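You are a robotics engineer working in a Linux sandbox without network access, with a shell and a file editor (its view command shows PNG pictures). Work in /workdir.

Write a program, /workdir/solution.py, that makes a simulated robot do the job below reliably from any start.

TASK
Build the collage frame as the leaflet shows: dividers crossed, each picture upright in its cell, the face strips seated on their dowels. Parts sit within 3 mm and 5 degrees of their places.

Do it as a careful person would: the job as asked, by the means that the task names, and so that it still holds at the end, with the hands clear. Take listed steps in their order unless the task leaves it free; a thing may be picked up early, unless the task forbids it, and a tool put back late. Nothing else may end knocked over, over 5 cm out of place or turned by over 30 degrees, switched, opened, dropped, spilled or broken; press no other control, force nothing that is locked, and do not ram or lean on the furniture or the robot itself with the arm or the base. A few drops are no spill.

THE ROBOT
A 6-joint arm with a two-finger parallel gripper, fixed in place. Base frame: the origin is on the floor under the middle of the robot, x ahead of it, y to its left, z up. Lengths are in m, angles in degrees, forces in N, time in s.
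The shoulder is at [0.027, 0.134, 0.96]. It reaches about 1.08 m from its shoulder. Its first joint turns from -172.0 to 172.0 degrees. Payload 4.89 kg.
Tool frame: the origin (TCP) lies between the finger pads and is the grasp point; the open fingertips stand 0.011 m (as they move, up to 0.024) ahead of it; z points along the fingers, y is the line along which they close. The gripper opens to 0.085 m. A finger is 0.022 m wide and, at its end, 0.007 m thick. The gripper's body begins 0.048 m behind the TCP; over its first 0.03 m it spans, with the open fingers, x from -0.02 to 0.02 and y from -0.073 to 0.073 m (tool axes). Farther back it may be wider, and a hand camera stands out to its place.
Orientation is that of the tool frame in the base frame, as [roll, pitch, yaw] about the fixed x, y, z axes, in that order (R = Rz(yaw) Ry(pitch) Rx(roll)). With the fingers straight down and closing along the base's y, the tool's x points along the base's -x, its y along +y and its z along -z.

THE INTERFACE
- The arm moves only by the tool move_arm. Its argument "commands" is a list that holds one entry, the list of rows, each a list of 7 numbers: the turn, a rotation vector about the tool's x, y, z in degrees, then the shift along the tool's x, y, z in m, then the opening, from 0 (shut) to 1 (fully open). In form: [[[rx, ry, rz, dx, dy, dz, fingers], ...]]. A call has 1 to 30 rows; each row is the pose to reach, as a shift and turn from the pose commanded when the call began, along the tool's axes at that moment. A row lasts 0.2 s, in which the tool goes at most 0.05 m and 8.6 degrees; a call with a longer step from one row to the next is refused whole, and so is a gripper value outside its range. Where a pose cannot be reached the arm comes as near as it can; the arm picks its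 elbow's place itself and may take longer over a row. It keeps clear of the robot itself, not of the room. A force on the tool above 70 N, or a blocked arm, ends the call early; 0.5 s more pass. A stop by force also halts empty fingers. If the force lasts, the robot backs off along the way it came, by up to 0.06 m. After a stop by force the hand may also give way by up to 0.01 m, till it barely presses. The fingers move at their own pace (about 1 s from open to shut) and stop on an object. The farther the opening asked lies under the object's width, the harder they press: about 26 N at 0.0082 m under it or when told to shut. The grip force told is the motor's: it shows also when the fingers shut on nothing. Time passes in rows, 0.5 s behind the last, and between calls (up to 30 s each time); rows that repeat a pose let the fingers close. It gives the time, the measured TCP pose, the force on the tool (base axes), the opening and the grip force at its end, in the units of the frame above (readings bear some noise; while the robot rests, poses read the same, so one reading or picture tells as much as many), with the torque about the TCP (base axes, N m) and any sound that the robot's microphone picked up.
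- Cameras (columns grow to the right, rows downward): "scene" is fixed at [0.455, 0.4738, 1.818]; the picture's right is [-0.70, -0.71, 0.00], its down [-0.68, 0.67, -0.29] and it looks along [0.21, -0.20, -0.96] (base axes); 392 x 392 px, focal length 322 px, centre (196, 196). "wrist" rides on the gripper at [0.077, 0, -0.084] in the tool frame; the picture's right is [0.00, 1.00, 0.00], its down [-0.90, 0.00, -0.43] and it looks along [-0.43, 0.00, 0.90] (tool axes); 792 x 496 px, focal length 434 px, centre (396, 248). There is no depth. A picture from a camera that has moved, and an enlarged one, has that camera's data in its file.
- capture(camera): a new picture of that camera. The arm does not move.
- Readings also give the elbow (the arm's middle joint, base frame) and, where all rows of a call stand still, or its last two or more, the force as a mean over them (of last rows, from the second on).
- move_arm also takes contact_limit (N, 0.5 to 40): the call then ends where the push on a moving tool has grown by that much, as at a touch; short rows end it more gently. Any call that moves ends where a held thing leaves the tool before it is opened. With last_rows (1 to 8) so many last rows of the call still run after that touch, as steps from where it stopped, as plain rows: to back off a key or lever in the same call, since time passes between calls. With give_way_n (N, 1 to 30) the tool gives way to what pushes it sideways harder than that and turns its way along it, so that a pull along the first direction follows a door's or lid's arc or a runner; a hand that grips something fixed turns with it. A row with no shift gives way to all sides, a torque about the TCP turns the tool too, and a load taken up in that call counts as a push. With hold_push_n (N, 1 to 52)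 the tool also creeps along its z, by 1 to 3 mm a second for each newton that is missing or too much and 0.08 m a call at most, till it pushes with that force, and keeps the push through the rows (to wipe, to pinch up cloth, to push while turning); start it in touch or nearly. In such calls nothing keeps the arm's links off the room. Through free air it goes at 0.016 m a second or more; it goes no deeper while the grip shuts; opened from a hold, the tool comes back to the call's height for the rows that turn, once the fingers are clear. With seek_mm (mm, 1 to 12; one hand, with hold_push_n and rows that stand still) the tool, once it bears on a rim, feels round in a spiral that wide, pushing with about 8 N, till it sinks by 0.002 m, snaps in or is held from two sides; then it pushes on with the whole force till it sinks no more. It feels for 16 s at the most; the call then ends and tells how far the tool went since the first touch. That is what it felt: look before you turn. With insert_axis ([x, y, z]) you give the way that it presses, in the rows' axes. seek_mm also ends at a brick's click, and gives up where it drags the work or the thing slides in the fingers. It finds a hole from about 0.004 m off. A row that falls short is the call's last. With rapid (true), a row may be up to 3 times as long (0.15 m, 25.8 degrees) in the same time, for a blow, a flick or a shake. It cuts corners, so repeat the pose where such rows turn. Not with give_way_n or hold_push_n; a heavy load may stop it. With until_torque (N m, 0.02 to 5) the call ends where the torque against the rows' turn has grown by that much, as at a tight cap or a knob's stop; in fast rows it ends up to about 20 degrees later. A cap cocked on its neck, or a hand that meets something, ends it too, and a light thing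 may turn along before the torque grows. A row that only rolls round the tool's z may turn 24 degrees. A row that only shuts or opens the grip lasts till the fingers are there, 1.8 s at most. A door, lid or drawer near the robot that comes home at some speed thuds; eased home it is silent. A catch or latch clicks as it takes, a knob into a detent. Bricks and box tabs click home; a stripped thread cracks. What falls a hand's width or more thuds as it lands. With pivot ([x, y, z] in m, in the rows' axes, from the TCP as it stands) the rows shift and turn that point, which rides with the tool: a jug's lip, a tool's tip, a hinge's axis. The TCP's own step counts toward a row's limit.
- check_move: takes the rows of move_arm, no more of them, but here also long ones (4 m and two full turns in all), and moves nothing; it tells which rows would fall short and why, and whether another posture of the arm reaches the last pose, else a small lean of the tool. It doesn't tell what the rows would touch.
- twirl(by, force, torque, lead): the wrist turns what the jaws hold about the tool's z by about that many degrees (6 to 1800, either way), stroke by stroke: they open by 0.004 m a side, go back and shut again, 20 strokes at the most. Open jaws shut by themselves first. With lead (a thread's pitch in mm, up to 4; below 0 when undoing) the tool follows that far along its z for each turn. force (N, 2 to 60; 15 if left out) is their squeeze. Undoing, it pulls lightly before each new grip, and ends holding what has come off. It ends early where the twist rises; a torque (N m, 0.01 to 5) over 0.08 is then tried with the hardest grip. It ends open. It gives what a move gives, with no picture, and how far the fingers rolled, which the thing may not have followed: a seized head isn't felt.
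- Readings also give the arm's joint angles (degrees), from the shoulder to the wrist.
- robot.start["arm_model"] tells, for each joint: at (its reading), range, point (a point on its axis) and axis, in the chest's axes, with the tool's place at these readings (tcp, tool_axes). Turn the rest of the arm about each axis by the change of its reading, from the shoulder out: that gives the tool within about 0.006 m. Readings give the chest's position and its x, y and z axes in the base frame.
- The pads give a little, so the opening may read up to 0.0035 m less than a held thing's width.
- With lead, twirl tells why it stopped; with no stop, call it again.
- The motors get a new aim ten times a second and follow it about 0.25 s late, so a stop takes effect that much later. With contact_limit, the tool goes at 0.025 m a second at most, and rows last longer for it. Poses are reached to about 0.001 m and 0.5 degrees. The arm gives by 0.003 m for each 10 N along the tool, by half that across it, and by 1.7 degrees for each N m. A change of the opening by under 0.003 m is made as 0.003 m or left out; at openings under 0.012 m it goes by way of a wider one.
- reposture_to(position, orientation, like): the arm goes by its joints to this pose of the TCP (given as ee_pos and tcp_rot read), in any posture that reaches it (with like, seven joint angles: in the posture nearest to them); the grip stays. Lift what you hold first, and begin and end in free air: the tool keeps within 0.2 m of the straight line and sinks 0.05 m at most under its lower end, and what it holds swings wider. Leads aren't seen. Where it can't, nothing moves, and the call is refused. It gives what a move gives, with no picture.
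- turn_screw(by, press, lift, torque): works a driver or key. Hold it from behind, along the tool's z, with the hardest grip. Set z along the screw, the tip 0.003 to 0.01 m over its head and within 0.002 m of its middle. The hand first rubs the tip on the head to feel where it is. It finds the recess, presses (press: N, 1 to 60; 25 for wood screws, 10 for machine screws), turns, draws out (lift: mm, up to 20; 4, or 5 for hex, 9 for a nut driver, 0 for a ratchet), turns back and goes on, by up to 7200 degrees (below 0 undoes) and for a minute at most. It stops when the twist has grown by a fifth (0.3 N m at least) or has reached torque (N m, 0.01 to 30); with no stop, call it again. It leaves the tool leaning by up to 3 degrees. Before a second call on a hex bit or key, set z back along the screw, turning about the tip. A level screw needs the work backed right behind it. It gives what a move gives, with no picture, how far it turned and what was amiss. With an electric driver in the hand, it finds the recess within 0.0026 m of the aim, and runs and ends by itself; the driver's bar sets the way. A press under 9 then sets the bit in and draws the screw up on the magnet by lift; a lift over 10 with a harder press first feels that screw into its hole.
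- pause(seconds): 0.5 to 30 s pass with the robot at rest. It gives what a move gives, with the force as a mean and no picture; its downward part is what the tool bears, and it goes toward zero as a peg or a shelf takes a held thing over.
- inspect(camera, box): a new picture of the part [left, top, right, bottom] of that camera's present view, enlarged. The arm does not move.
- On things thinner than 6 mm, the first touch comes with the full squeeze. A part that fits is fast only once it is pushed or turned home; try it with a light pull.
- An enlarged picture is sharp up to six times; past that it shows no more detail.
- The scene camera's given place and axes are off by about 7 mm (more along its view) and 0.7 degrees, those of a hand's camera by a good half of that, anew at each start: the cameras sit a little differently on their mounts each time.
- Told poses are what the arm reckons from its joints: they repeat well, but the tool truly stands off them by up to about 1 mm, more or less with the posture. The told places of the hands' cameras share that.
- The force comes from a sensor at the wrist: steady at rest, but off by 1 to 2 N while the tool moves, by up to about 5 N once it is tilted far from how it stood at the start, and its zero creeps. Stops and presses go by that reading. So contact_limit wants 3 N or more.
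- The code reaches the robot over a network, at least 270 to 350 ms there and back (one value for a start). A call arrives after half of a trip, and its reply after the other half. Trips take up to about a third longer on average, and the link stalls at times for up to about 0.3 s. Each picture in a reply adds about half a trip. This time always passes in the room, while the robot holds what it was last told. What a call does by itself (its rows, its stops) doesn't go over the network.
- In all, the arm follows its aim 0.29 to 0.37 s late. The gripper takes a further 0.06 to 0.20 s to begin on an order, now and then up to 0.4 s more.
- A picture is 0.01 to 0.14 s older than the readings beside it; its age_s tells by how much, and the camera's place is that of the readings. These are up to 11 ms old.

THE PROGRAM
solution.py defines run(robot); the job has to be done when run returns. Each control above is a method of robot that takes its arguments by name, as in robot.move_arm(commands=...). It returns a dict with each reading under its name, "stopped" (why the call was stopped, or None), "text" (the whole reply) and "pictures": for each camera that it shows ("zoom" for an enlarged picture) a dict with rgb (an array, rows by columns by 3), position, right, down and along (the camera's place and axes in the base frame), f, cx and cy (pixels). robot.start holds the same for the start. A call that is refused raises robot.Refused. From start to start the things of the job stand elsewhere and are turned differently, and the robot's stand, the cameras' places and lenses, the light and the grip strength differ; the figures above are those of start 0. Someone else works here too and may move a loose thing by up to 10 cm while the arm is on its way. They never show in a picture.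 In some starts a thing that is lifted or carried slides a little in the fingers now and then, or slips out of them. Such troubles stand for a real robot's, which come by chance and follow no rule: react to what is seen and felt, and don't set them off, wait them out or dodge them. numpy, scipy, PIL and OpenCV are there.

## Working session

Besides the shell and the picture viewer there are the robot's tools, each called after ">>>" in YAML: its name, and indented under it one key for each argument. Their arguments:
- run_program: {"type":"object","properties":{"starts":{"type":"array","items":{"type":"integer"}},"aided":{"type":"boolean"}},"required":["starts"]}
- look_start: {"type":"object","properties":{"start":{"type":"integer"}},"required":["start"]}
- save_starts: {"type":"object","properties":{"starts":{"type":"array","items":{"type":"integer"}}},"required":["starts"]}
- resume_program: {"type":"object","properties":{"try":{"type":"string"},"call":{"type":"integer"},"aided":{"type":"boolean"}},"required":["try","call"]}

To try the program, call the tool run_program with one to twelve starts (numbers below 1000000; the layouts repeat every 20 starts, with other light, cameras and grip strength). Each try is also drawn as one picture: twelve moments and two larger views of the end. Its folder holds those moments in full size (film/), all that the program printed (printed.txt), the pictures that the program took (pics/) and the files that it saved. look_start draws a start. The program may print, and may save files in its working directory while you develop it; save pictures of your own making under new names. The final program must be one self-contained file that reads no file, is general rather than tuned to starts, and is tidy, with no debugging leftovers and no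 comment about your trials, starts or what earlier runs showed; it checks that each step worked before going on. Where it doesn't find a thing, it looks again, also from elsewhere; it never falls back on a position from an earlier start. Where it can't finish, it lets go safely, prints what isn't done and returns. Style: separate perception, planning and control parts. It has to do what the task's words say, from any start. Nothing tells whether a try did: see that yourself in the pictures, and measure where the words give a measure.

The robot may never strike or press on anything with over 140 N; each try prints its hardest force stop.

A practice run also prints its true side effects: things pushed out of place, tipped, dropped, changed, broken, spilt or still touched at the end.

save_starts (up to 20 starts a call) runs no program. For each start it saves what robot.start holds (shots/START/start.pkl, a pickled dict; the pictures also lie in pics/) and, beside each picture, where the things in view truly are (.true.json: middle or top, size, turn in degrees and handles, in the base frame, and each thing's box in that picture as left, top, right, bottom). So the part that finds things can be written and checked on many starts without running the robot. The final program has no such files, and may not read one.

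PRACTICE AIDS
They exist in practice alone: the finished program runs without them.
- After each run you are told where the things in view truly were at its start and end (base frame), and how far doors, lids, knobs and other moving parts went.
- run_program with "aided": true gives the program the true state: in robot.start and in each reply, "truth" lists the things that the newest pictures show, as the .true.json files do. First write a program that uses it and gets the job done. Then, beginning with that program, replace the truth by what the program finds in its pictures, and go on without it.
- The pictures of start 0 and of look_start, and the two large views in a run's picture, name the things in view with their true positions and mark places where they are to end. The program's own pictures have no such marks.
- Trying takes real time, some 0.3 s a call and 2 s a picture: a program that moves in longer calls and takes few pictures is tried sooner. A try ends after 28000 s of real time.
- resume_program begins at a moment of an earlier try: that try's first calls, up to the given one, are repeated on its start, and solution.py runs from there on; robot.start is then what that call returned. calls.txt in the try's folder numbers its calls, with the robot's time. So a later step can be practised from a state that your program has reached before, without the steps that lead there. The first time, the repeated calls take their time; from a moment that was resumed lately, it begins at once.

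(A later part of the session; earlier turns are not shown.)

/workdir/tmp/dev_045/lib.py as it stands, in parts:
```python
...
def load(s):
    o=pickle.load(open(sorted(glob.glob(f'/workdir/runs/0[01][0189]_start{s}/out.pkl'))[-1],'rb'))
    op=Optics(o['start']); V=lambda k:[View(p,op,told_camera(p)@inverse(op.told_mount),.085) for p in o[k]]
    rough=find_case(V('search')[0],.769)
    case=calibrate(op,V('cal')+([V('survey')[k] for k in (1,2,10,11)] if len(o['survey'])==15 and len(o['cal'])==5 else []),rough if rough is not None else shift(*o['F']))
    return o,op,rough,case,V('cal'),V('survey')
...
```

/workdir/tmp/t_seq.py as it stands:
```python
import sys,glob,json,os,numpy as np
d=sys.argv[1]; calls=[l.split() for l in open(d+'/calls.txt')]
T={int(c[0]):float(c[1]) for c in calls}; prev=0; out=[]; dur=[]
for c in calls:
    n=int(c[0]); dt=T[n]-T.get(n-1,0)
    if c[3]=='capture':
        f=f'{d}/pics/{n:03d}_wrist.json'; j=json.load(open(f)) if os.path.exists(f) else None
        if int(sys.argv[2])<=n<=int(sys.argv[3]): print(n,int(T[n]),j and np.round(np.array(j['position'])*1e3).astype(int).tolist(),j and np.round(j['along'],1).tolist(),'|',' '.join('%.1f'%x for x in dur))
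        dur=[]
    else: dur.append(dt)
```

```bash
cd /workdir && python3 tmp/t_seq.py runs/048_start352 195 300; ls runs/048_start352/pics/*.png | sed 's/.*pics.//' | tr '\n' ' '; cat dev/mont.py; cat dev/d_log.py; cat dev/lib.py
```

```text
198 460 None None | 3.6 2.4 1.6
205 473 None None | 2.8 2.3 1.9 2.0 2.6 1.5
215 497 None None | 2.9 3.1 3.2 3.1 2.7 1.9 1.9 2.6 1.5
224 520 None None | 2.7 3.2 3.1 2.9 1.8 1.9 3.3 3.9
226 523 None None | 2.7
229 529 None None | 1.9 4.1
231 532 None None | 2.5
234 536 [581, 187, 892] [0.4, 0.0, -0.9] | 2.1 1.8
238 545 None None | 3.4 2.7 2.2
240 550 None None | 4.5
249 571 None None | 2.4 3.1 3.2 3.0 1.9 1.9 2.6 2.8
251 574 None None | 3.2
254 580 None None | 1.9 3.2
256 583 None None | 2.7
259 590 None None | 4.1 2.3
264 600 [664, 81, 953] [0.0, 0.7, -0.7] | 1.6 3.1 2.9 2.2
271 613 None None | 3.2 1.9 1.9 1.1 3.4 2.0
273 616 [557, -210, 906] [0.4, -0.0, -0.9] | 2.3
275 620 None None | 3.4
277 625 [556, -210, 890] [0.4, -0.0, -0.9] | 5.2
280 633 None None | 4.7 2.2
282 636 None None | 2.7
285 640 None None | 2.0 1.9
289 649 [749, 198, 983] [-0.0, 0.0, -1.0] | 3.4 2.9 2.2
291 654 [596, 232, 954] [0.7, -0.0, -0.7] | 4.5
296 662 [498, -162, 949] [0.6, 0.2, -0.7] | 2.3 2.2 1.8 1.7
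000_scene.png 000_wrist.png 002_wrist.png 005_wrist.png 007_wrist.png 010_wrist.png 013_wrist.png 015_wrist.png 018_wrist.png 020_wrist.png 023_wrist.png 025_wrist.png 028_wrist.png 030_wrist.png 033_wrist.png 035_wrist.png 038_wrist.png 040_wrist.png 043_wrist.png 045_wrist.png 048_wrist.png 050_wrist.png 053_wrist.png 055_wrist.png 059_wrist.png 062_wrist.png 066_wrist.png 071_wrist.png 076_wrist.png 087_wrist.png 089_wrist.png 093_wrist.png 095_wrist.png 099_wrist.png 104_wrist.png 108_wrist.png 118_wrist.png 120_wrist.png 124_wrist.png 126_wrist.png 129_wrist.png 134_wrist.png 139_wrist.png 153_wrist.png 155_wrist.png 158_wrist.png 160_wrist.png 163_wrist.png 171_wrist.png 173_wrist.png 176_wrist.png 178_wrist.png 182_wrist.png 193_wrist.png 195_wrist.png 199_wrist.png 220_wrist.png 222_wrist.png 225_wrist.png 230_wrist.png 234_wrist.png 241_wrist.png 252_wrist.png 262_wrist.png 264_wrist.png 268_wrist.png 270_wrist.png 273_wrist.png 277_wrist.png 279_wrist.png 289_wrist.png 291_wrist.png 294_wrist.png 296_wrist.png 300_wrist.png 305_wrist.png 312_wrist.png 314_wrist.png 316_wrist.png 319_wrist.png 322_wrist.png 324_wrist.png 327_wrist.png 331_wrist.png 333_wrist.png 339_wrist.png 346_wrist.png 348_wrist.png 356_wrist.png 358_wrist.png 361_wrist.png 363_wrist.png 366_wrist.png 376_wrist.png 378_wrist.png 380_wrist.png 382_wrist.png 385_wrist.png 387_wrist.png 394_wrist.png 396_wrist.png 398_wrist.png 400_wrist.png 403_wrist.png 405_wrist.png 411_wrist.png 414_wrist.png 416_wrist.png 418_wrist.png 421_wrist.png 423_wrist.png 429_wrist.png 431_wrist.png 433_wrist.png 436_wrist.png 439_wrist.png 441_wrist.png 447_wrist.png 449_wrist.png 451_wrist.png 453_wrist.png 456_wrist.png 458_wrist.png 465_wrist.png 467_wrist.png 469_wrist.png 471_wrist.png 474_wrist.png 476_wrist.png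 482_wrist.png 484_wrist.png 486_wrist.png 489_wrist.png 492_wrist.png 494_wrist.png 500_wrist.png 502_wrist.png 504_wrist.png 506_wrist.png 509_wrist.png 511_wrist.png 518_wrist.png 520_wrist.png 522_wrist.png 524_wrist.png 527_wrist.png 529_wrist.png 535_wrist.png 537_wrist.png 539_wrist.png 541_wrist.png 545_wrist.png 547_wrist.png 553_wrist.png 555_wrist.png 557_wrist.png 559_wrist.png 562_wrist.png 564_wrist.png 570_wrist.png 573_wrist.png 575_wrist.png 577_wrist.png 580_wrist.png 582_wrist.png 588_wrist.png 590_wrist.png 592_wrist.png 594_wrist.png 597_wrist.png 599_wrist.png 606_wrist.png 608_wrist.png 610_wrist.png 612_wrist.png 615_wrist.png 617_wrist.png 623_wrist.png 625_wrist.png 627_wrist.png 629_wrist.png 632_wrist.png 634_wrist.png 638_wrist.png 647_wrist.png 649_wrist.png 651_wrist.png 653_wrist.png 656_wrist.png 658_wrist.png 664_wrist.png 666_wrist.png 669_wrist.png 671_wrist.png 674_wrist.png 676_wrist.png 682_wrist.png 684_wrist.png 686_wrist.png 688_wrist.png import sys
from PIL import Image
def mont(files,out,cols=2,scale=1.0):
    ims=[Image.open(f).convert('RGB') if isinstance(f,str) else Image.fromarray(f) for f in files]
    ims=[i.resize((int(i.width*scale),int(i.height*scale)),Image.LANCZOS) for i in ims]
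    w=max(i.width for i in ims);h=max(i.height for i in ims)
    M=Image.new('RGB',(w*cols,h*((len(ims)+cols-1)//cols)))
    for k,i in enumerate(ims): M.paste(i,((k%cols)*w,(k//cols)*h))
    M.save(out)
if __name__=='__main__':
    mont(sys.argv[4:],sys.argv[1],int(sys.argv[2]),float(sys.argv[3]))
# ---- dev hooks
import pickle, time, traceback
_LOG={'views':[],'events':[]}
_T=[0.0]; _N=[0]
def _say(*a):
    line=f'[{_N[0]} {_T[0]:.0f}s] '+' '.join(str(x) for x in a); _LOG['events'].append(line); open('events.txt','a').write(line+'\n')
def _tw(t): return np.r_[t[:3]*1e3,np.degrees(t[3:])].round(2).tolist()
def _wrap(owner,name,after):
    get=(lambda: owner[name]) if isinstance(owner,dict) else (lambda: getattr(owner,name))
    f=get()
    def g(*a,**k):
        r=f(*a,**k); after(r,*a,**k); return r
    if isinstance(owner,dict): owner[name]=g
    else: setattr(owner,name,g)
_G=globals(); _B=[None]
def _c(p): return _tw(to_twist(inverse(_B[0].bench.case)@p))
def _note(r,s,reply):
    _T[0]=reply['time_s']; _N[0]+=1
    if reply.get('stopped') and 'as much as was asked' not in reply['stopped']: _say('   stopped:',reply['stopped'][:50],reply['force'])
    if 'sound' in reply and reply['sound']: _say('   sound',reply['sound'])
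_wrap(Arm,'note',_note)
_TR=[[]]
def _pic(s):
    r=s.robot.capture(camera='wrist'); _N[0]+=1; _TR[0]=r.get('truth',[]); return r['pictures']['wrist']
Arm.picture=_pic
def _true(p):
    if not _TR[0]: return ''
    t=min(_TR[0],key=lambda t:np.linalg.norm(p[:3,3]-t['centre'])); e=(t['centre']-p[:3,3])*1e3
    return 'TRUE d%s dyaw %.1f tilt %s/%.1f'%(e.round(1).tolist(),(t['yaw']-heading_of(p[:3,0])+90)%180-90,t['tilt'],lean_of(p[:3,2])) if np.linalg.norm(e)<40 else 'TRUE none'
_lu=Arm.line_up
def _l(s,goal,m):
    M=[]; r=_lu(s,goal,lambda t:(M.append(round(float(m(t)),1)),m(t))[1]); _say('  line_up',r,M); return r
Arm.line_up=_l
def _look(r,s): r.n=len(_LOG['views']); _LOG['views'].append((None,r.tool,r.width,r.focal,r.centre,s.bench.case.copy(),s.held and (s.held.kind.name,s.held.pose.copy())))
_wrap(Scout,'look',_look)
_wrap(_G,'track_held',lambda r,v,h:_say('  held v%d q%.2f'%(v.n,r.quality),_tw(to_twist(inverse(v.tool)@r.pose@inverse(h.pose))),'w%.1f'%(v.width*1e3),'at',_c(r.pose)[:3],_true(r.pose)))
_wrap(_G,'track_part',lambda r,v,p,o:_say('  lying v%d q%.2f'%(v.n,r.quality),_tw(to_twist(inverse(p.pose)@r.pose))))
_wrap(_G,'track_case',lambda r,v,b,o=():_say('  case v%d'%v[0].n,r if r is None else _tw(to_twist(inverse(b.case)@r))))
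_wrap(_G,'find_again',lambda r,v,p,b,*a:_say(' again',p.name,[x.n for x in v],r and (r.name,round(float(r.merit),2),_c(r.pose),_true(r.pose))))
_wrap(_G,'height_above',lambda r,*a:_say('  height %.1f'%(r*1e3)))
_wrap(Scout,'take_stock',lambda r,s,v,*a:_say('stock',len(s.bench.loose),'missing',[p.name for p in s.bench.missing()]))
#_wrap(Arm,'settle',lambda r,s,g,**k:_say('  settle',_tw(np.r_[(s.tool-g)[:3,3],to_twist(inverse(g)@s.tool)[3:]])))
_wrap(Arm,'feel',lambda r,s,g,**k:_say('  feel',r,((s.tool-g)[:3,3]*1e3).round(1).tolist(),s.force.tolist()))
_wrap(GraspPlanner,'detour',lambda r,*a:_say(' detour',r and (round(r[0].cost,1),_c(r[1]))))
_wrap(GraspPlanner,'slide_out',lambda r,*a:_say(' slide',r and ([_c(p) for p in r[1]],_tw(to_twist(r[0]))[:3])))
_wrap(GraspPlanner,'upswing',lambda r,s,h:_say(' upswing',r and _c(r(0)),h.pose[1,2].round(1)))
_wrap(Builder,'stand_up',lambda r,*a:_say(' STOOD'))
_wrap(Builder,'put_down',lambda r,s,p:_say(' PUT',_c(p)))
_pick=Builder.pick
def _p(s,part,g,*a,**k): _say('PICK',part.name,'cost %.1f'%g.cost,'open %.0f'%(g.opening*1e3),_tw(to_twist(g.hold@inverse(DOWN)))); return _pick(s,part,g,*a,**k)
Builder.pick=_p
_wrap(Builder,'level_on_rim',lambda r,s,b:_say('  levelled',_tw(to_twist(s.held.pose))[:3]))
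_wrap(_G,'track_seated',lambda r,v,p,o:_say('  seat v%d q%.2f'%(v[0].n,r.quality),_tw(to_twist(inverse(p.pose)@r.pose)),_true(r.pose)))
_wrap(Builder,'confirm',lambda r,s,p:_say('SEATED',p.name))
_wrap(Arm,'close_on',lambda r,s,*w:r or _say('  close',r,s.width))
_wrap(Builder,'press',lambda r,s,p:_say(' PRESSED'))
_mi=Mishap.__init__
def _m(s,*a): _mi(s,*a); _say('MISHAP',*a)
Mishap.__init__=_m
_bi=Builder.__init__
def _b(s,robot): _bi(s,robot); _B[0]=s
Builder.__init__=_b
_run=run
def run(robot):
    t0=time.time()
    try: _run(robot)
    except Exception: _say(traceback.format_exc()); print(traceback.format_exc()[-100:])
    b=_B[0]; o=b.optics; _LOG['optics']=(o.told_mount,o.error,o.gains,o.level); _LOG['start']={k:v for k,v in robot.start.items()}
    _LOG['filled']=[p.filled for p in b.bench.places]; _LOG['loose']=[(p.kind.name,p.pose,p.picture and p.picture.name) for p in b.bench.loose]; _LOG['case']=b.bench.case
    pickle.dump(_LOG,open('log.pkl','wb'))
    print('filled',sum(_LOG['filled']),'mishaps',sum('MISHAP' in e for e in _LOG['events']),'real %.0f'%(time.time()-t0))
import glob,pickle,sys,os,time
for f in sorted(glob.glob('/workdir/dev/p[0-9]*.py')): exec(compile(open(f).read(),f,'exec'))
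sys.path.insert(0,'/workdir/dev')
from mont import mont
np.set_printoptions(precision=4,suppress=True,linewidth=160)
def load(s):
    o=pickle.load(open(sorted(glob.glob(f'/workdir/runs/0[01][0189]_start{s}/out.pkl'))[-1],'rb'))
    op=Optics(o['start']); V=lambda k:[View(p,op,told_camera(p)@inverse(op.told_mount),.085) for p in o[k]]
    rough=find_case(V('search')[0],.769)
    case=calibrate(op,V('cal')+([V('survey')[k] for k in (1,2,10,11)] if len(o['survey'])==15 and len(o['cal'])==5 else []),rough if rough is not None else shift(*o['F']))
    return o,op,rough,case,V('cal'),V('survey')
def draw(view,items,zoom=3,box=None,pad=25):
    """items: (shape,pose,style[,others]) -> enlarged crop with traced points (green matched / red not)"""
    P=np.vstack([view.project(apply(i[1],i[0].corners)) for i in items])
    l,t=np.maximum(P.min(0)-pad,0).astype(int); r,b=np.minimum(P.max(0)+pad,view.rgb.shape[1::-1]).astype(int)
    if box is not None: l,t,r,b=box
    if r-l<10 or b-t<10: return None
    im=cv2.resize(np.ascontiguousarray(view.rgb[t:b,l:r]),None,fx=zoom,fy=zoom,interpolation=cv2.INTER_CUBIC)
    for it in items:
        line=trace(view,it[0],it[1],it[2],it[3] if len(it)>3 else ())
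        if not len(line.local): continue
        off,w=find_edges(view,it[2],line,2)
        for p,o_,w_ in zip(line.pixels,off,w):
            c=(0,255,0) if w_>.5 and abs(o_)<1.2 else (255,0,0) if w_<=.5 else (255,0,255)
            cv2.circle(im,tuple((((p-[l,t])+.5)*zoom*8-4).astype(int)),8,c,-1,shift=3)
    return im
KINDS={k.name:k for k in (LONG_DIVIDER,SHORT_DIVIDER,LONG_STRIP,SHORT_STRIP,BLOCK)}
def loadlog(run,only=None):
    L=pickle.load(open(sorted(glob.glob(f'/workdir/runs/{run}*/log.pkl'))[-1],'rb'))
    op=Optics(L['start']); op.told_mount,op.error,op.gains,op.level=L['optics']
    vs=[]
    files=sorted(glob.glob(sorted(glob.glob(f'/workdir/runs/{run}*/'))[-1]+'pics/*_wrist.png'),key=lambda f:int(os.path.basename(f).split('_')[0]))[-len(L['views']):]
    for (png,tool,width,f,c,case,held),file in zip(L['views'],files):
        v=View.__new__(View); v.optics=op; v.width=width; v.rgb=cv2.imdecode(png,1) if png is not None else cv2.imread(file)[...,::-1].copy() if only is None or len(vs) in only else None; v.focal=f; v.centre=c; v.tool=tool; v.case=case
        v.held=held and Part(KINDS[held[0]],held[1]); vs.append(v)
    return L,op,vs
def save(name,ims,cols=2):
    ims=[i for i in ims if i is not None]
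    h=max(i.shape[0] for i in ims); w=max(i.shape[1] for i in ims); rows=(len(ims)+cols-1)//cols
    M=np.zeros((h*rows,w*cols,3),np.uint8)
    for k,i in enumerate(ims): M[k//cols*h:k//cols*h+i.shape[0],k%cols*w:k%cols*w+i.shape[1]]=i
    cv2.imwrite(f'/workdir/tmp/{name}.png',M[...,::-1])
```

```bash
cd /workdir && cat dev/p4b_route.py dev/p2b_kit.py
```

```text
@lru_cache(maxsize=None)
def hand_outline(millimetres):
    """Points along the hand's edges at this opening, in the tool's axes."""
    return np.vstack([Shape(finger_solids(millimetres * MM)).outline, Shape(PALM, spacing=12 * MM).outline])


def hand_points(width, held=None):
    points = hand_outline(int(round(width / MM)))
    return points if held is None else np.vstack([points, apply(held.pose, held.kind.shape.outline)])


WRIST_RADIUS = 0.068    # of the room that each of the wrist's joints takes up
SIGHT_TILT = 15.5       # degrees between the fingers and the middle of the camera's unobstructed field
TRAVEL_HEIGHT = 0.028   # of the lowest point of hand and load, above the case's rim
APPROACH = 0.04         # the last, guarded stretch of the way to a part
RELEASE = 0.008         # how much wider than a part the fingers open to let go of it


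class Planner:
    """Finds poses and routes that the arm can reach without touching anything."""

    def __init__(self, start, optics, bench):
        self.kinematics, self.optics, self.bench = Kinematics(start), optics, bench

    def room(self, tool, points, obstacles, enough=0.01):
        """The clearance of these points of the tool, and of the wrist; -1 in a collision or out of reach."""
        hand = obstacles.clearance(apply(tool, points), enough)
        angles = self.kinematics.joints(tool) if hand >= 0 else None
        if angles is None:
            return -1.0
        return min(hand, obstacles.clearance(self.kinematics.forward(angles)[1], WRIST_RADIUS + enough) - WRIST_RADIUS)

    def viewpoint(self, point, distance, heading, tilt):
        """A free pose that looks at the point, as nearly as may be from the side asked for."""
        obstacles, hand = self.bench.obstacles(), hand_points(FULL_OPENING)
        changes = itertools.product(range(-180, 180, 15), range(-12, 49, 6), (0, 0.04, 0.08))
        for swing, lean, back in sorted(changes, key=lambda c: abs(c[0]) / 4 + abs(c[1]) + 300 * c[2]):
            tool = hand_turn(heading + swing, tilt + lean - SIGHT_TILT)
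            sight = self.optics.mount[:3, 3] + (distance + back) * turn(Y, -SIGHT_TILT)[:3, 2]
            tool[:3, 3] = point - tool[:3, :3] @ sight
            if self.room(tool, hand, obstacles, 0.03) >= 0.03 and self.kinematics.joints(shift(0.01) @ tool) is not None:
                return tool
        return None

    def aloft(self, tool, points):
        """The pose above, at which it is safe to travel. It is drawn in a little where the arm's reach ends."""
        above = raised(tool, max(self.bench.case[2, 3] + TRAVEL_HEIGHT - apply(tool, points)[:, 2].min(), 0.0))
        options = (shift(-back * MM) @ above for back in (0, 4, 8, 12, 16))
        return next((p for p in options if self.kinematics.joints(p) is not None), above)

    def sweep(self, a, b):
        """Poses along a straight line, turning the way that the joints allow; None if out of reach."""
        first, last = self.kinematics.joints(a), self.kinematics.joints(b)
        if first is None or last is None:
            return None
        for count in range(int(gap(a, b)[0] / 0.035) + 1, 200):
            path = [pose(self.kinematics.forward(first + (last - first) * share)[0][:3, :3], blend(a, b, share)[:3, 3])
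                    for share in np.linspace(0, 1, count + 1)]
            if max(gap(p, q)[1] for p, q in zip(path, path[1:])) < 7.5:
                return path[1:]
        return None

    def route(self, start, goal, points):
        """Poses that lead up, out of a tight spot, across and down to the goal; None if there is no way."""
        obstacles, above, over = self.bench.obstacles(), self.aloft(start, points), self.aloft(goal, points)
        escapes = (shift(-back, 0, min(back, 0.02)) @ above for back in (0, 0.02, 0.05, 0.09))
        up = next((p for p in escapes if self.room(p, points, obstacles, 0.004) >= 0.004), above)
        middle = self.sweep(up, over)
        if middle is None:
            return None
        middle = middle[(len(middle) - 1) // 2]
        for back, rise in ((0, 0), (0, 0.03), (0.08, 0), (0.08, 0.04), (0.16, 0.03), (0.16, 0.1), (0.05, 0.2)):
            via = self.aloft(shift(-back, 0, rise) @ middle, points)
            legs = [self.sweep(up, via), self.sweep(via, over)] if back or rise else [self.sweep(up, over)]
            if all(legs) and all(self.room(tool, points, obstacles, 0.004) >= 0.004 for leg in legs for tool in leg):
                return straight(start, above, 0.015) + straight(above, up, 0.015) + sum(legs, []) + straight(over, goal, 0.02)
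        return None


def straight(a, b, step):
    """Poses from a (left out) to b, this far apart."""
    distance, angle = gap(a, b)
    count = int(np.ceil(max(distance / step, angle / 6) - 1e-3))
    return [blend(a, b, (k + 1) / count) for k in range(count)]


def polyline(corners, step):
    """Poses from the first corner (left out) through the others, at most this far apart."""
    return [p for a, b in zip(corners, corners[1:]) for p in straight(a, b, step) + [b]]
@dataclass(frozen=True)
class Picture:
    """A picture block: the hue of its ground and sides, and the skyline that parts ground from sky."""

    name: str
    hue: float
    skyline: tuple


MOUNTAINS = ((-26, -3), (-14, 14), (0, -1), (9, 7), (26, -6))
HILLS = ((-26, -9), (-14, -9.5), (10, -6), (26, -8.5))
SEA = ((-26, -5.5), (26, -5.5))

# The leaflet's last panel, row by row from the arrow's side and from left to right.
LEAFLET = [[Picture("blue", 222, MOUNTAINS), Picture("orange", 21, HILLS), Picture("green", 122, HILLS)],
           [Picture("yellow", 48, HILLS), Picture("red", 2, SEA), Picture("teal", 185, SEA)],
           [Picture("purple", 261, MOUNTAINS), Picture("brown", 23, MOUNTAINS), Picture("pink", 335, HILLS)]]
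PICTURES = [picture for row in LEAFLET for picture in row]


@dataclass(eq=False)
class Part:
    kind: Kind
    pose: np.ndarray
    picture: Picture = None
    merit: float = 1.0      # how well it fitted the pictures when it was found

    @property
    def name(self):
        return f"{self.picture.name} picture" if self.picture else self.kind.name

    @property
    def solids(self):
        return self.kind.shape.at(self.pose)


@dataclass(eq=False)
class Place:
    """Where a part belongs, in the case's axes."""

    step: int
    kind: Kind
    seat: np.ndarray
    picture: Picture = None
    filled: bool = False
    doubts: int = 0     # how often a part in it was seen not to be seated

    @property
    def name(self):
        return Part(self.kind, self.seat, self.picture).name

    def takes(self, part):
        return part.kind is self.kind and part.picture is self.picture


def leaflet_places():
    """All places, in the order of the leaflet's steps."""
    places = [Place(2, LONG_DIVIDER, shift(x * MM, 0, FLOOR + 7 * MM) @ turn(Z, -90)) for x in (SLOT_X, -SLOT_X)]
    places += [Place(3, SHORT_DIVIDER, shift(0, y * MM, FLOOR + 7 * MM)) for y in both(SLOT_Y)]
    pitch_x, pitch_y = (SLOT_X + 2 + 72) / 2 * MM, (SLOT_Y + 2 + 90) / 2 * MM
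    for r, row in enumerate(LEAFLET):
        places += [Place(4 + r, BLOCK, shift((1 - r) * pitch_x, (1 - c) * pitch_y, FLOOR + 9 * MM) @ turn(Z, -90), picture)
                   for c, picture in enumerate(row)]
    for kind, reach, heading in ((LONG_STRIP, 87, 90), (LONG_STRIP, 87, -90), (SHORT_STRIP, 105, 0), (SHORT_STRIP, 105, 180)):
        places.append(Place(7, kind, turn(Z, heading) @ shift(0, -reach * MM, 9 * MM)))
    return places


RAIL_X, RAIL_Y = 35, (160, 420)
TABLE_FRONT = -239 * MM


def fixture_solids():
    """The table, the mat with its rails, holders and corner stops, and what lies beside it, in the case's axes."""
    solids = [box((-200, 130), both(430), (-40, -20)), box((-135, 130), (490, 680), (-40, -17)),
              box((-198, -168), (495, 665), (-40, -5)), box((TABLE_FRONT / MM, 600), (-900, 1200), (-200, -29))]
    solids += [box((x - 6, x + 6), RAIL_Y, (-20, -9)) for x in both(RAIL_X)]
    holders = [(x, y) for x in (-140, -180) for y in both(62)] + [(x, y) for x in (-150, -185) for y in (218, 342)]
    solids += [box((x + s * 3, x + s * 10), (y - 6, y + 6), (-20, -14)) for x, y in holders for s in both(1)]
    for a, b in itertools.product(both(1), both(1)):
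        solids += [box((a * 104, a * 111), (b * 98, b * 129), (-20, -14)),
                   box((a * 80, a * 111), (b * 122, b * 129), (-20, -14))]
    return solids


FIXTURE = fixture_solids()
BENCH_X, BENCH_Y = (-0.26, 0.30), (-0.60, 0.66)
LEAFLET_WIDTH = 420


def leaning_card(foot, y):
    return Solid(np.array([(x, side, z) for side in y for x, z in ((foot, -29), (foot + 127, 245), (600, 245), (600, -29))]) * MM)


# The room that the leaflet, and the card beside it, may take up behind the mat.
LEAFLET_ROOM, CARD_ROOM = leaning_card(140, (-300, 320)), leaning_card(170, (520, 1000))


@dataclass
class Bench:
    """What the robot believes to be on the table."""

    case: np.ndarray
    places: list = field(default_factory=leaflet_places)
    loose: list = field(default_factory=list)
    refuted: list = field(default_factory=list)     # parts that were not there on a closer look
    jams: list = field(default_factory=list)        # points that a drawn part did not get to
    leaflet: Solid = None                           # once it has been found

    def target(self, place):
        return self.case @ place.seat

    def built(self):
        return [Part(place.kind, self.target(place), place.picture) for place in self.places if place.filled]

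    def parts(self, without=None):
        return [part for part in self.loose if part is not without] + self.built()

    def solids(self, without=None):
        """Everything that stands high enough to hide a part."""
        return CASE.at(self.case) + [solid for part in self.parts(without) for solid in part.solids]

    def supports(self, without=None):
        fixture, hollows = ([solid.moved(self.case) for solid in solids] for solids in (FIXTURE, HOLLOWS))
        return Obstacles(fixture + self.solids(without), hollows)

    def obstacles(self, without=None):
        cards = [self.leaflet or LEAFLET_ROOM.moved(self.case), CARD_ROOM.moved(self.case)]
        return Obstacles(cards + self.supports(without).solids)

    def missing(self):
        """The open places for which no loose part is known."""
        spare, places = list(self.loose), []
        for place in self.places:
            part = next((part for part in spare if place.takes(part)), None)
            if part and not place.filled:
                spare.remove(part)
            elif not place.filled:
                places.append(place)
        return places
```

```bash
cd /workdir && P=runs/048_start352/pics; python3 dev/mont.py tmp/a352.png 3 0.55 $P/{324,327,331,333,339,346,348,356,358,361,363,366}_wrist.png; for n in 324 327 331 333 339 346 348 356 358 361 363 366 376 378 380 382 385 387; do python3 -c "
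import json,numpy as np
j=json.load(open('$P/${n}_wrist.json')); print($n,np.round(np.array(j['position'])*1e3).astype(int).tolist(),np.round(j['along'],2).tolist())"; done
```

```text
324 [636, 44, 949] [0.05, -0.67, -0.74]
327 [639, 5, 904] [0.03, -0.44, -0.9]
331 [639, 4, 888] [0.03, -0.44, -0.9]
333 [634, 108, 898] [0.46, -0.0, -0.89]
339 [635, 107, 898] [0.45, 0.0, -0.89]
346 [748, 75, 983] [-0.02, 0.03, -1.0]
348 [597, 107, 955] [0.67, 0.01, -0.74]
356 [748, 74, 983] [-0.02, 0.03, -1.0]
358 [596, 107, 954] [0.67, -0.0, -0.75]
361 [806, -151, 975] [0.0, 0.03, -1.0]
363 [697, -50, 946] [0.6, -0.3, -0.74]
366 [695, -127, 901] [0.59, 0.09, -0.81]
376 [768, -116, 1058] [0.08, -0.03, -1.0]
378 [716, -86, 1032] [0.56, -0.08, -0.82]
380 [738, -145, 1037] [0.25, 0.47, -0.85]
382 [770, -55, 1037] [0.1, -0.52, -0.85]
385 [818, -155, 975] [-0.0, 0.03, -1.0]
387 [708, -56, 947] [0.6, -0.29, -0.75]
```

View /workdir/tmp/a352.png

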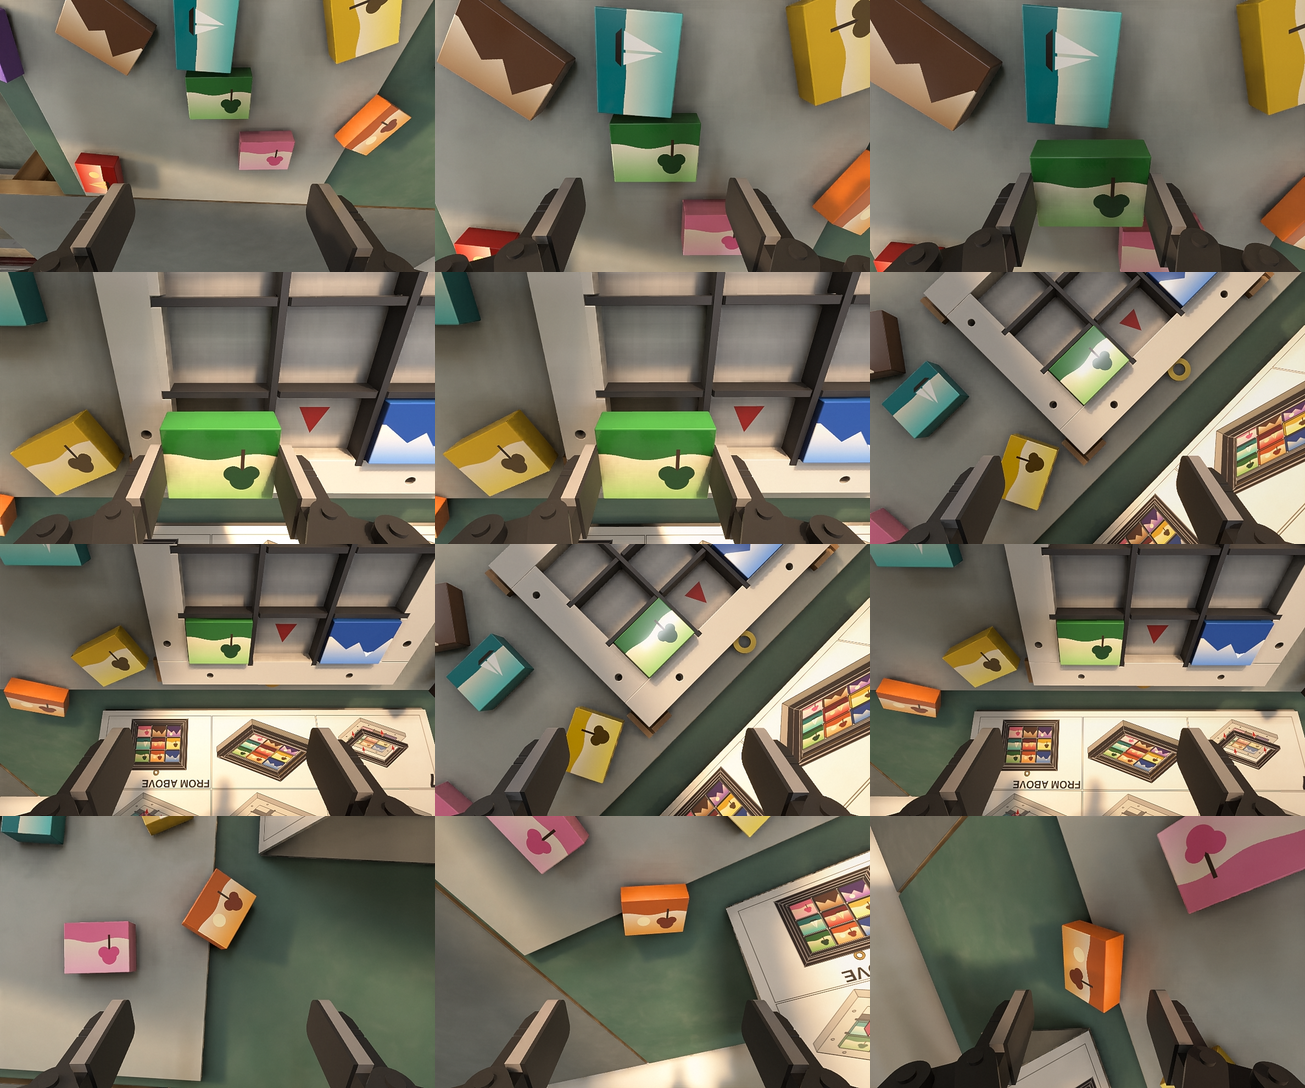

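```bash
cd /workdir && for r in runs/0*_start{12,32,92,112,132}; do [ -f $r/events.txt ] && { echo == $r; grep -n -A3 "orange" $r/events.txt | cut -c1-190 | head -14; }; done; P=runs/048_start352/pics; python3 dev/mont.py tmp/b352.png 3 0.55 $P/{376,378,380,382,385,387}_wrist.png; cat tmp/t_drop.py; cat tmp/t_one.py; cat tmp/R.txt
```

```text
== runs/021_start12
160:[349 766s]  again orange picture [104, 105] ('orange picture', 0.71, [139.66, -272.01, -13.52, -14.5, 9.71, -116.03], 'TRUE d[-0.9, 0.2, 0.5] dyaw 0.3 tilt 14/14.5')
161:[349 766s] PICK orange picture cost 2.1 open 60 [11.08, 0.0, 23.94, 12.56, 0.0, 179.56]
162-[352 773s]   lying v106 q0.94 [0.31, -0.48, 0.09, -0.01, 0.1, -0.1]
163-[353 776s]   feel False [0.6, 0.1, 0.6] [0.7, 0.5, -0.2]
164-[356 781s]   held v107 q0.91 [0.43, -0.01, 0.64, 0.02, -0.06, -0.1] w44.0 at [138.81, -272.14, 11.05] TRUE d[-0.0, 0.3, -0.0] dyaw 0.3 tilt 14/14.4
--
173:[370 813s] SEATED orange picture
174-[375 823s]  again yellow picture [111, 112] ('yellow picture', 0.99, [76.95, -168.96, -10.5, 0.87, -0.18, -63.27], 'TRUE d[0.1, -0.2, -0.1] dyaw 0.4 tilt 0/0.9')
175-[375 823s] PICK yellow picture cost 0.0 open 72 [0.0, 0.0, 21.97, 0.0, 0.0, 90.0]
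176-[378 827s]   lying v113 q0.95 [-0.3, -0.19, -0.06, -0.03, 0.01, -0.03]
== runs/028_start32
122:[291 676s]  again orange picture [80, 81] ('orange picture', 0.64, [138.18, -272.59, -13.1, -14.81, 9.61, -116.31], 'TRUE d[-1.5, -0.6, -0.6] dyaw 0.3 tilt 14/14.7')
123:[291 676s] PICK orange picture cost 2.1 open 60 [11.08, 0.0, 23.94, 12.56, 0.0, 179.56]
124-[294 684s]   lying v82 q0.92 [0.29, -0.94, 0.08, 0.0, 0.18, -0.04]
125-[296 689s]   feel False [-0.0, 0.1, 0.3] [0.0, -0.6, -0.2]
126-[299 694s]   held v83 q0.90 [0.14, 0.06, 0.61, 0.04, -0.14, -0.0] w44.0 at [137.18, -272.56, 11.77] TRUE d[-0.5, -0.7, -0.5] dyaw 0.5 tilt 14/14.6
--
135:[311 721s] SEATED orange picture
136-[316 729s]  again yellow picture [87, 88] ('yellow picture', 0.98, [76.0, -168.92, -10.8, 1.44, -0.66, -63.38], 'TRUE d[-0.2, -0.4, -0.6] dyaw -0.6 tilt 0/1.6')
137-[316 729s] PICK yellow picture cost 0.0 open 72 [0.0, 0.0, 21.97, 0.0, 0.0, 90.0]
138-[319 734s]   lying v89 q0.92 [-0.12, -0.05, -0.02, -0.08, 0.02, -0.01]
== runs/032_start92
== runs/033_start112
106:[249 590s]  again orange picture [67, 68] ('orange picture', 0.82, [136.39, -272.93, -12.0, -15.03, 10.09, -116.62], 'TRUE d[-0.7, -1.8, -0.9] dyaw 0.5 tilt 14/15.0')
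107:[249 590s] PICK orange picture cost 0.0 open 60 [0.0, 0.0, 24.16, 0.0, 0.0, 180.0]
108-[252 596s]   lying v69 q0.84 [0.17, 0.3, -0.09, -0.04, -0.01, -0.04]
109-[253 600s]   feel False [0.1, -0.9, 0.3] [-0.1, -0.1, 0.7]
110-[256 606s]   held v70 q0.88 [-0.6, -0.08, 1.03, 0.04, -0.34, -0.0] w44.1 at [136.97, -273.46, 11.56] TRUE d[-0.2, -1.3, 0.5] dyaw -0.2 tilt 14/14.8
--
119:[268 632s] SEATED orange picture
120-[273 641s]  again green picture [74, 75] ('green picture', 0.97, [-56.97, -292.27, -10.37, -0.02, -0.07, 109.58], 'TRUE d[-0.4, -0.6, 0.3] dyaw 0.2 tilt 0/0.1')
121-[273 641s] PICK green picture cost 0.0 open 60 [0.0, 0.0, 24.16, 0.0, 0.0, 180.0]
122-[276 648s]   lying v76 q0.97 [0.26, -0.22, -0.12, 0.01, 0.03, -0.06]
== runs/033_start132
1:[45 78s] stock 16 missing ['orange picture']
2-[50 117s]  again long divider [22, 23] ('long divider', 0.96, [-139.8, -0.08, -12.33, -0.45, -0.41, 90.02], 'TRUE d[-0.3, -0.1, -0.4] dyaw -0.0 tilt 0/0.6')
3-[50 117s] PICK long divider cost 0.0 open 16 [-20.59, 0.0, 21.48, 0.0, 0.0, 0.0]
4-[53 125s]   lying v24 q0.85 [0.11, 0.02, -0.03, 0.01, 0.09, -0.07]
--
129:[321 731s]  again orange picture [90, 91] ('orange picture', 0.76, [137.89, -272.27, -12.33, -13.85, 10.28, -116.06], 'TRUE d[-0.8, -0.6, -0.8] dyaw 0.2 tilt 14/14.3')
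130:[321 731s] PICK orange picture cost 0.0 open 60 [0.0, 0.0, 24.16, 0.0, 0.0, 180.0]
131-[324 738s]   lying v92 q0.91 [0.54, -0.29, -0.1, -0.01, -0.09, -0.1]
132-[326 744s]   feel False [0.5, -0.0, -0.3] [-0.4, 0.3, -0.3]
133-[329 749s]   held v93 q0.90 [-0.29, -0.03, 0.49, 0.05, 0.29, -0.0] w44.0 at [138.14, -272.14, 11.96] TRUE d[-0.0, -0.7, -0.1] dyaw 0.3 tilt 14/14.2
--
142:[343 782s] SEATED orange picture
143-[348 790s]  again yellow picture [97, 98] ('yellow picture', 0.86, [75.77, -169.17, -10.81, 0.96, -0.71, -63.45], 'TRUE d[-0.2, -0.1, -0.5] dyaw 0.4 tilt 0/1.3')
144-[348 790s] PICK yellow picture cost 0.0 open 72 [0.0, 0.0, 21.97, 0.0, 0.0, 90.0]
# python3 tmp/t_drop.py gen RUN...   -> simulates drops along the carry paths, caches resting poses
# python3 tmp/t_drop.py solve FAMILY RUN...  -> planner on the cached poses
import sys
exec(open('/workdir/tmp/t_lane.py').read().split("def solve")[0])
DIR=os.environ.get('DIR','/workdir/tmp')
TRACE=[]
def body_points(kind):
    pts=[kind.shape.outline]
    if kind.family=='divider':
        x=np.linspace(-.5,.5,50)*kind.size[0]; pts+=[np.array([(a,s*.002,-kind.notch_side*.001) for a in x for s in (-1,1)])]
    if kind.family=='block':
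        s=kind.size/2-.0002; g=np.linspace(-1,1,9)[1:-1]
        for ax in range(3):
            o=[k for k in range(3) if k!=ax]
            for sg in (-1,1):
                q=np.zeros((49,3)); q[:,ax]=sg*s[ax]; q[:,o]=np.array(list(itertools.product(g,g)))*s[o]; pts.append(q)
    if kind.family=='strip':
        pts+=[Shape(kind.shape.solids[2:],spacing=4*MM).outline]
    return np.vstack(pts)
def drop(kind,p,sup,v=np.zeros(3),w=np.zeros(3),T=1.0):
    pts=body_points(kind); s=kind.size; I=np.array([s[1]**2+s[2]**2,s[0]**2+s[2]**2,s[0]**2+s[1]**2])/12
    R=p[:3,:3].copy(); c=p[:3,3].copy(); v=v.copy(); w=w.copy(); dt=3e-4; still=0
    for n in range(int(T/dt)):
        r=pts@R.T; P=c+r
        if n%25==0:
            near=[sup.solids[k] for k in np.flatnonzero(np.all((sup.low-.015<P.max(0))&(sup.high+.015>P.min(0)),1))]
            cand=[(so,np.flatnonzero(so.distances(P)<.003+.012*(np.linalg.norm(v)+np.linalg.norm(w)*.1))) for so in near]; cand=[x for x in cand if len(x[1])]
        F=np.array([0,0,-9.81]); Tq=np.zeros(3); C=[]
        for so,idx in cand:
            d=P[idx]@so.planes[:,:3].T+so.planes[:,3]; j=d.argmax(1); dd=d[np.arange(len(idx)),j]; m=dd<0
            if m.any():
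                for h in sup.hollows:
                    if np.linalg.norm(h.middle-c)<.15 and kind.family=='strip': m&=h.distances(P[idx])>0
                C.append((idx[m],-dd[m],so.planes[j[m],:3]))
        if C and sum(len(x[0]) for x in C):
            idx,pen,N=(np.concatenate(x) for x in zip(*C)); k=1/len(idx)
            vel=v+np.cross(w,r[idx]); vn=(vel*N).sum(1); fn=np.maximum(k*(1.2e5*np.minimum(pen,.002)-430*vn),0)
            vt=vel-vn[:,None]*N; sp=np.linalg.norm(vt,axis=1)+1e-9
            f=fn[:,None]*N-(np.minimum(.6*fn,k*600*sp)/sp)[:,None]*vt
            F=F+f.sum(0); Tq=np.cross(r[idx],f).sum(0)
        v+=F*dt; w+=R@((R.T@Tq)/I)*dt; c+=v*dt; R=cv2.Rodrigues(w*dt)[0]@R
        still=still+1 if np.linalg.norm(v)<.004 and np.linalg.norm(w)<.2 and n>100 else 0
        if still>200 or c[2]<.6: break
    return pose(R,c)
def states(run):
    L,op,b,loose=bench_of(run); pl=GraspPlanner(L['start'],op,b); b.loose=list(loose)
    return L,op,b,pl
PIC={p.name:p for p in PICTURES}
def gen(run):
    L,op,b,pl=states(run); rng=np.random.default_rng(len(run)+int(run.split('start')[1])); out=[]
    for k,place in enumerate(b.places):
        part=min(filter(place.takes,b.loose),key=pl.difficulty,default=None)
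        if part is None: place.filled=True; continue
        b.loose.remove(part); kind=part.kind
        seat=b.case@min(seats_of(place),key=lambda s:gap(b.case@s,part.pose)[1])
        a=shift(*part.pose[:2,3],b.case[2,3]+.028+kind.size[2]/2+.009*(kind.family=='strip'))@turn(Z,heading_of(part.pose[:3,0]))
        e=seat@shift(y=-HANDLING[kind.family].aside*MM); e=raised(e,a[2,3]-e[2,3]); sup=b.supports(); sup=Obstacles(sup.solids+[b.leaflet],sup.hollows)
        for n in range({'divider':24,'block':0,'strip':16}[kind.family]):
            share=np.clip(rng.uniform(0,1.05)**2,0,1); p=blend(a,e,share)
            v=unit(e[:3,3]-a[:3,3])*rng.uniform(0,.18)*(0<share<1)+rng.normal(0,.02,3)*(1,1,0)
            p=p@turn(Y,rng.normal(0,4))@turn(X,rng.normal(0,8))@turn(Z,rng.normal(0,1.5))
            w=p[:3,:3]@(rng.normal(0,1,3)*((5,1.,.3) if kind.family!='block' else (4,4,1)))
            q=drop(kind,p,sup,v,w)
            out.append((k,[(o.kind.name,o.pose,o.picture and o.picture.name) for o in b.loose],q))
        place.filled=True
    pickle.dump(out,open(f'{DIR}/drops_{run}.pkl','wb')); return run,len(out)
def chain(pl,b,others,part,place):
    kind=part.kind; steps=[]
    for n in range(6):
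        b.loose=others+[part]; ob=b.obstacles(part)
        if any(np.less(gap(part.pose,b.case@seat),(4*MM,10)).all() for seat in seats_of(place)): return steps+['home']
        if pl.direct_grasp(part,place,ob): return steps+['done']
        if pl.edge_grasp(part,ob): return steps+['stand']
        if pl.detour(part,place,ob): return steps+['detour']
        name='slide'; plan=pl.slide_out(part,place,ob)
        if not plan:
            if pl.slanted_grasp(part,ob): return steps+['slant']
            name='clear'; plan=pl.slide_clear(part,ob)
        if plan:
            steps.append(name+'%d'%round(gap(plan[1][0],plan[1][-1])[0]*1e3)); p=plan[1][-1]; b.loose=others
            way=(plan[1][-1]-plan[1][0])[:3,3]@p[:3,1]; top=kind.family=='divider' and abs(p[2,2])>.95 and abs(way)>.005
            if top: p=rest(kind,shift(*(-np.sign(way)*.003*p[:3,1]))@p@turn(X,90),b)
            part=replace(part,pose=drop(kind,p,b.supports(),T=.5)); TRACE.append(describe(b,part))
            continue
        if hasattr(pl,'make_room') and (plan:=pl.make_room(part)):
            others=[replace(o,pose=plan[2]) if o is plan[0] else o for o in others]; steps.append('moved '+plan[0].name); continue
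        break
    return steps+['STUCK']
def setup(run,i):
    L,op,b,pl=states(run); k,loose,q=pickle.load(open(f'{DIR}/drops_{run}.pkl','rb'))[i]
    for j,place in enumerate(b.places): place.filled=j<k
    others=[Part(KINDS[a],p,PIC.get(n)) for a,p,n in loose]; place=b.places[k]; part=Part(place.kind,q,place.picture); b.loose=others+[part]
    return pl,b,others,part,place
def describe(b,part):
    c=inverse(b.case)@part.pose; e=Rotation.from_matrix(c[:3,:3]).as_euler('xyz',degrees=True)
    return f'{part.name} at {(c[:3,3]*1e3).round().astype(int).tolist()} rpy {e.round().astype(int).tolist()}'
def job(a):
    run,i=a; pl,b,others,part,place=setup(run,i); t=time.time()
    if part.pose[2,3]<.7: return run,i,['floor'],describe(b,part),0
    return run,i,chain(pl,b,others,part,place),describe(b,part),time.time()-t
if __name__=='__main__':
    from collections import Counter
    if sys.argv[1]=='gen':
        for r in Pool(2).imap(gen,sys.argv[2:]): print(r,flush=True)
    else:
        fam=sys.argv[2]; places=leaflet_places()
        jobs=[(run,i) for run in sys.argv[3:] for i,d in enumerate(pickle.load(open(f'{DIR}/drops_{run}.pkl','rb'))) if fam in ('all',places[d[0]].kind.family)]
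        if sys.argv[1]=='again': jobs=[(r[0],r[1]) for r in pickle.load(open(f'{DIR}/solved_{fam}.pkl','rb')) if r[2][-1] in('STUCK','slant') or len(r[2])>1]
        res=[]
        for r in Pool(2).imap(job,jobs):
            res.append(r)
            if r[2][-1] in('STUCK','floor') or r[4]>40 or len(r[2])>4: print(r[0],r[1],'+'.join(r[2]),r[3],'%.0fs'%r[4],flush=True)
        print(Counter('+'.join(x.rstrip('0123456789') for x in r[2]) for r in res))
        if sys.argv[1]=='solve': pickle.dump(res,open(f'{DIR}/solved_{fam}.pkl','wb'))
exec(open('/workdir/tmp/t_drop.py').read().split("if __name__")[0])
def f(a):
    run,i=a.split(':'); run=os.path.basename(glob.glob(f'{DIR}/drops_*start{run}.pkl')[0])[6:-4]; TRACE.clear(); r=job((run,int(i)))
    return f"{a} {'+'.join(r[2])} | {r[3]} {r[4]:.0f}s"+''.join('\n      -> '+t for t in TRACE)
for r in Pool(2).imap(f,sys.argv[1:]): print(r,flush=True)
033_start116 037_start244 030_start60 031_start71 030_start73 033_start108 031_start61 033_start112
```

View /workdir/tmp/b352.png

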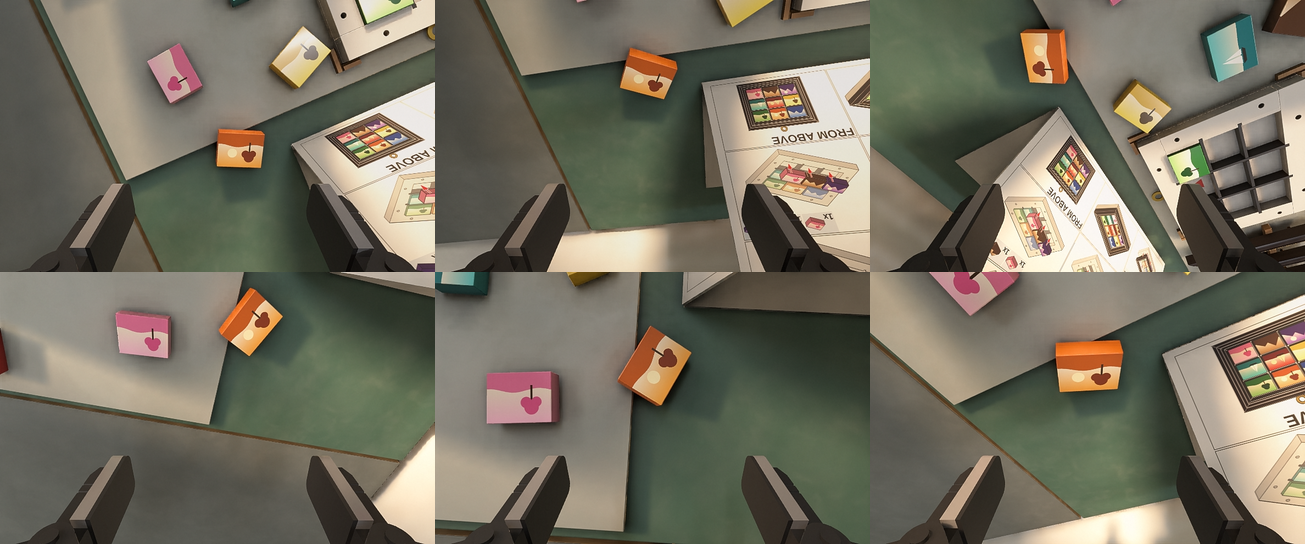

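>>> save_starts:
  starts: [352]

```text
shots/352: start.pkl, pics/000_scene.true.json, pics/000_wrist.true.json
```

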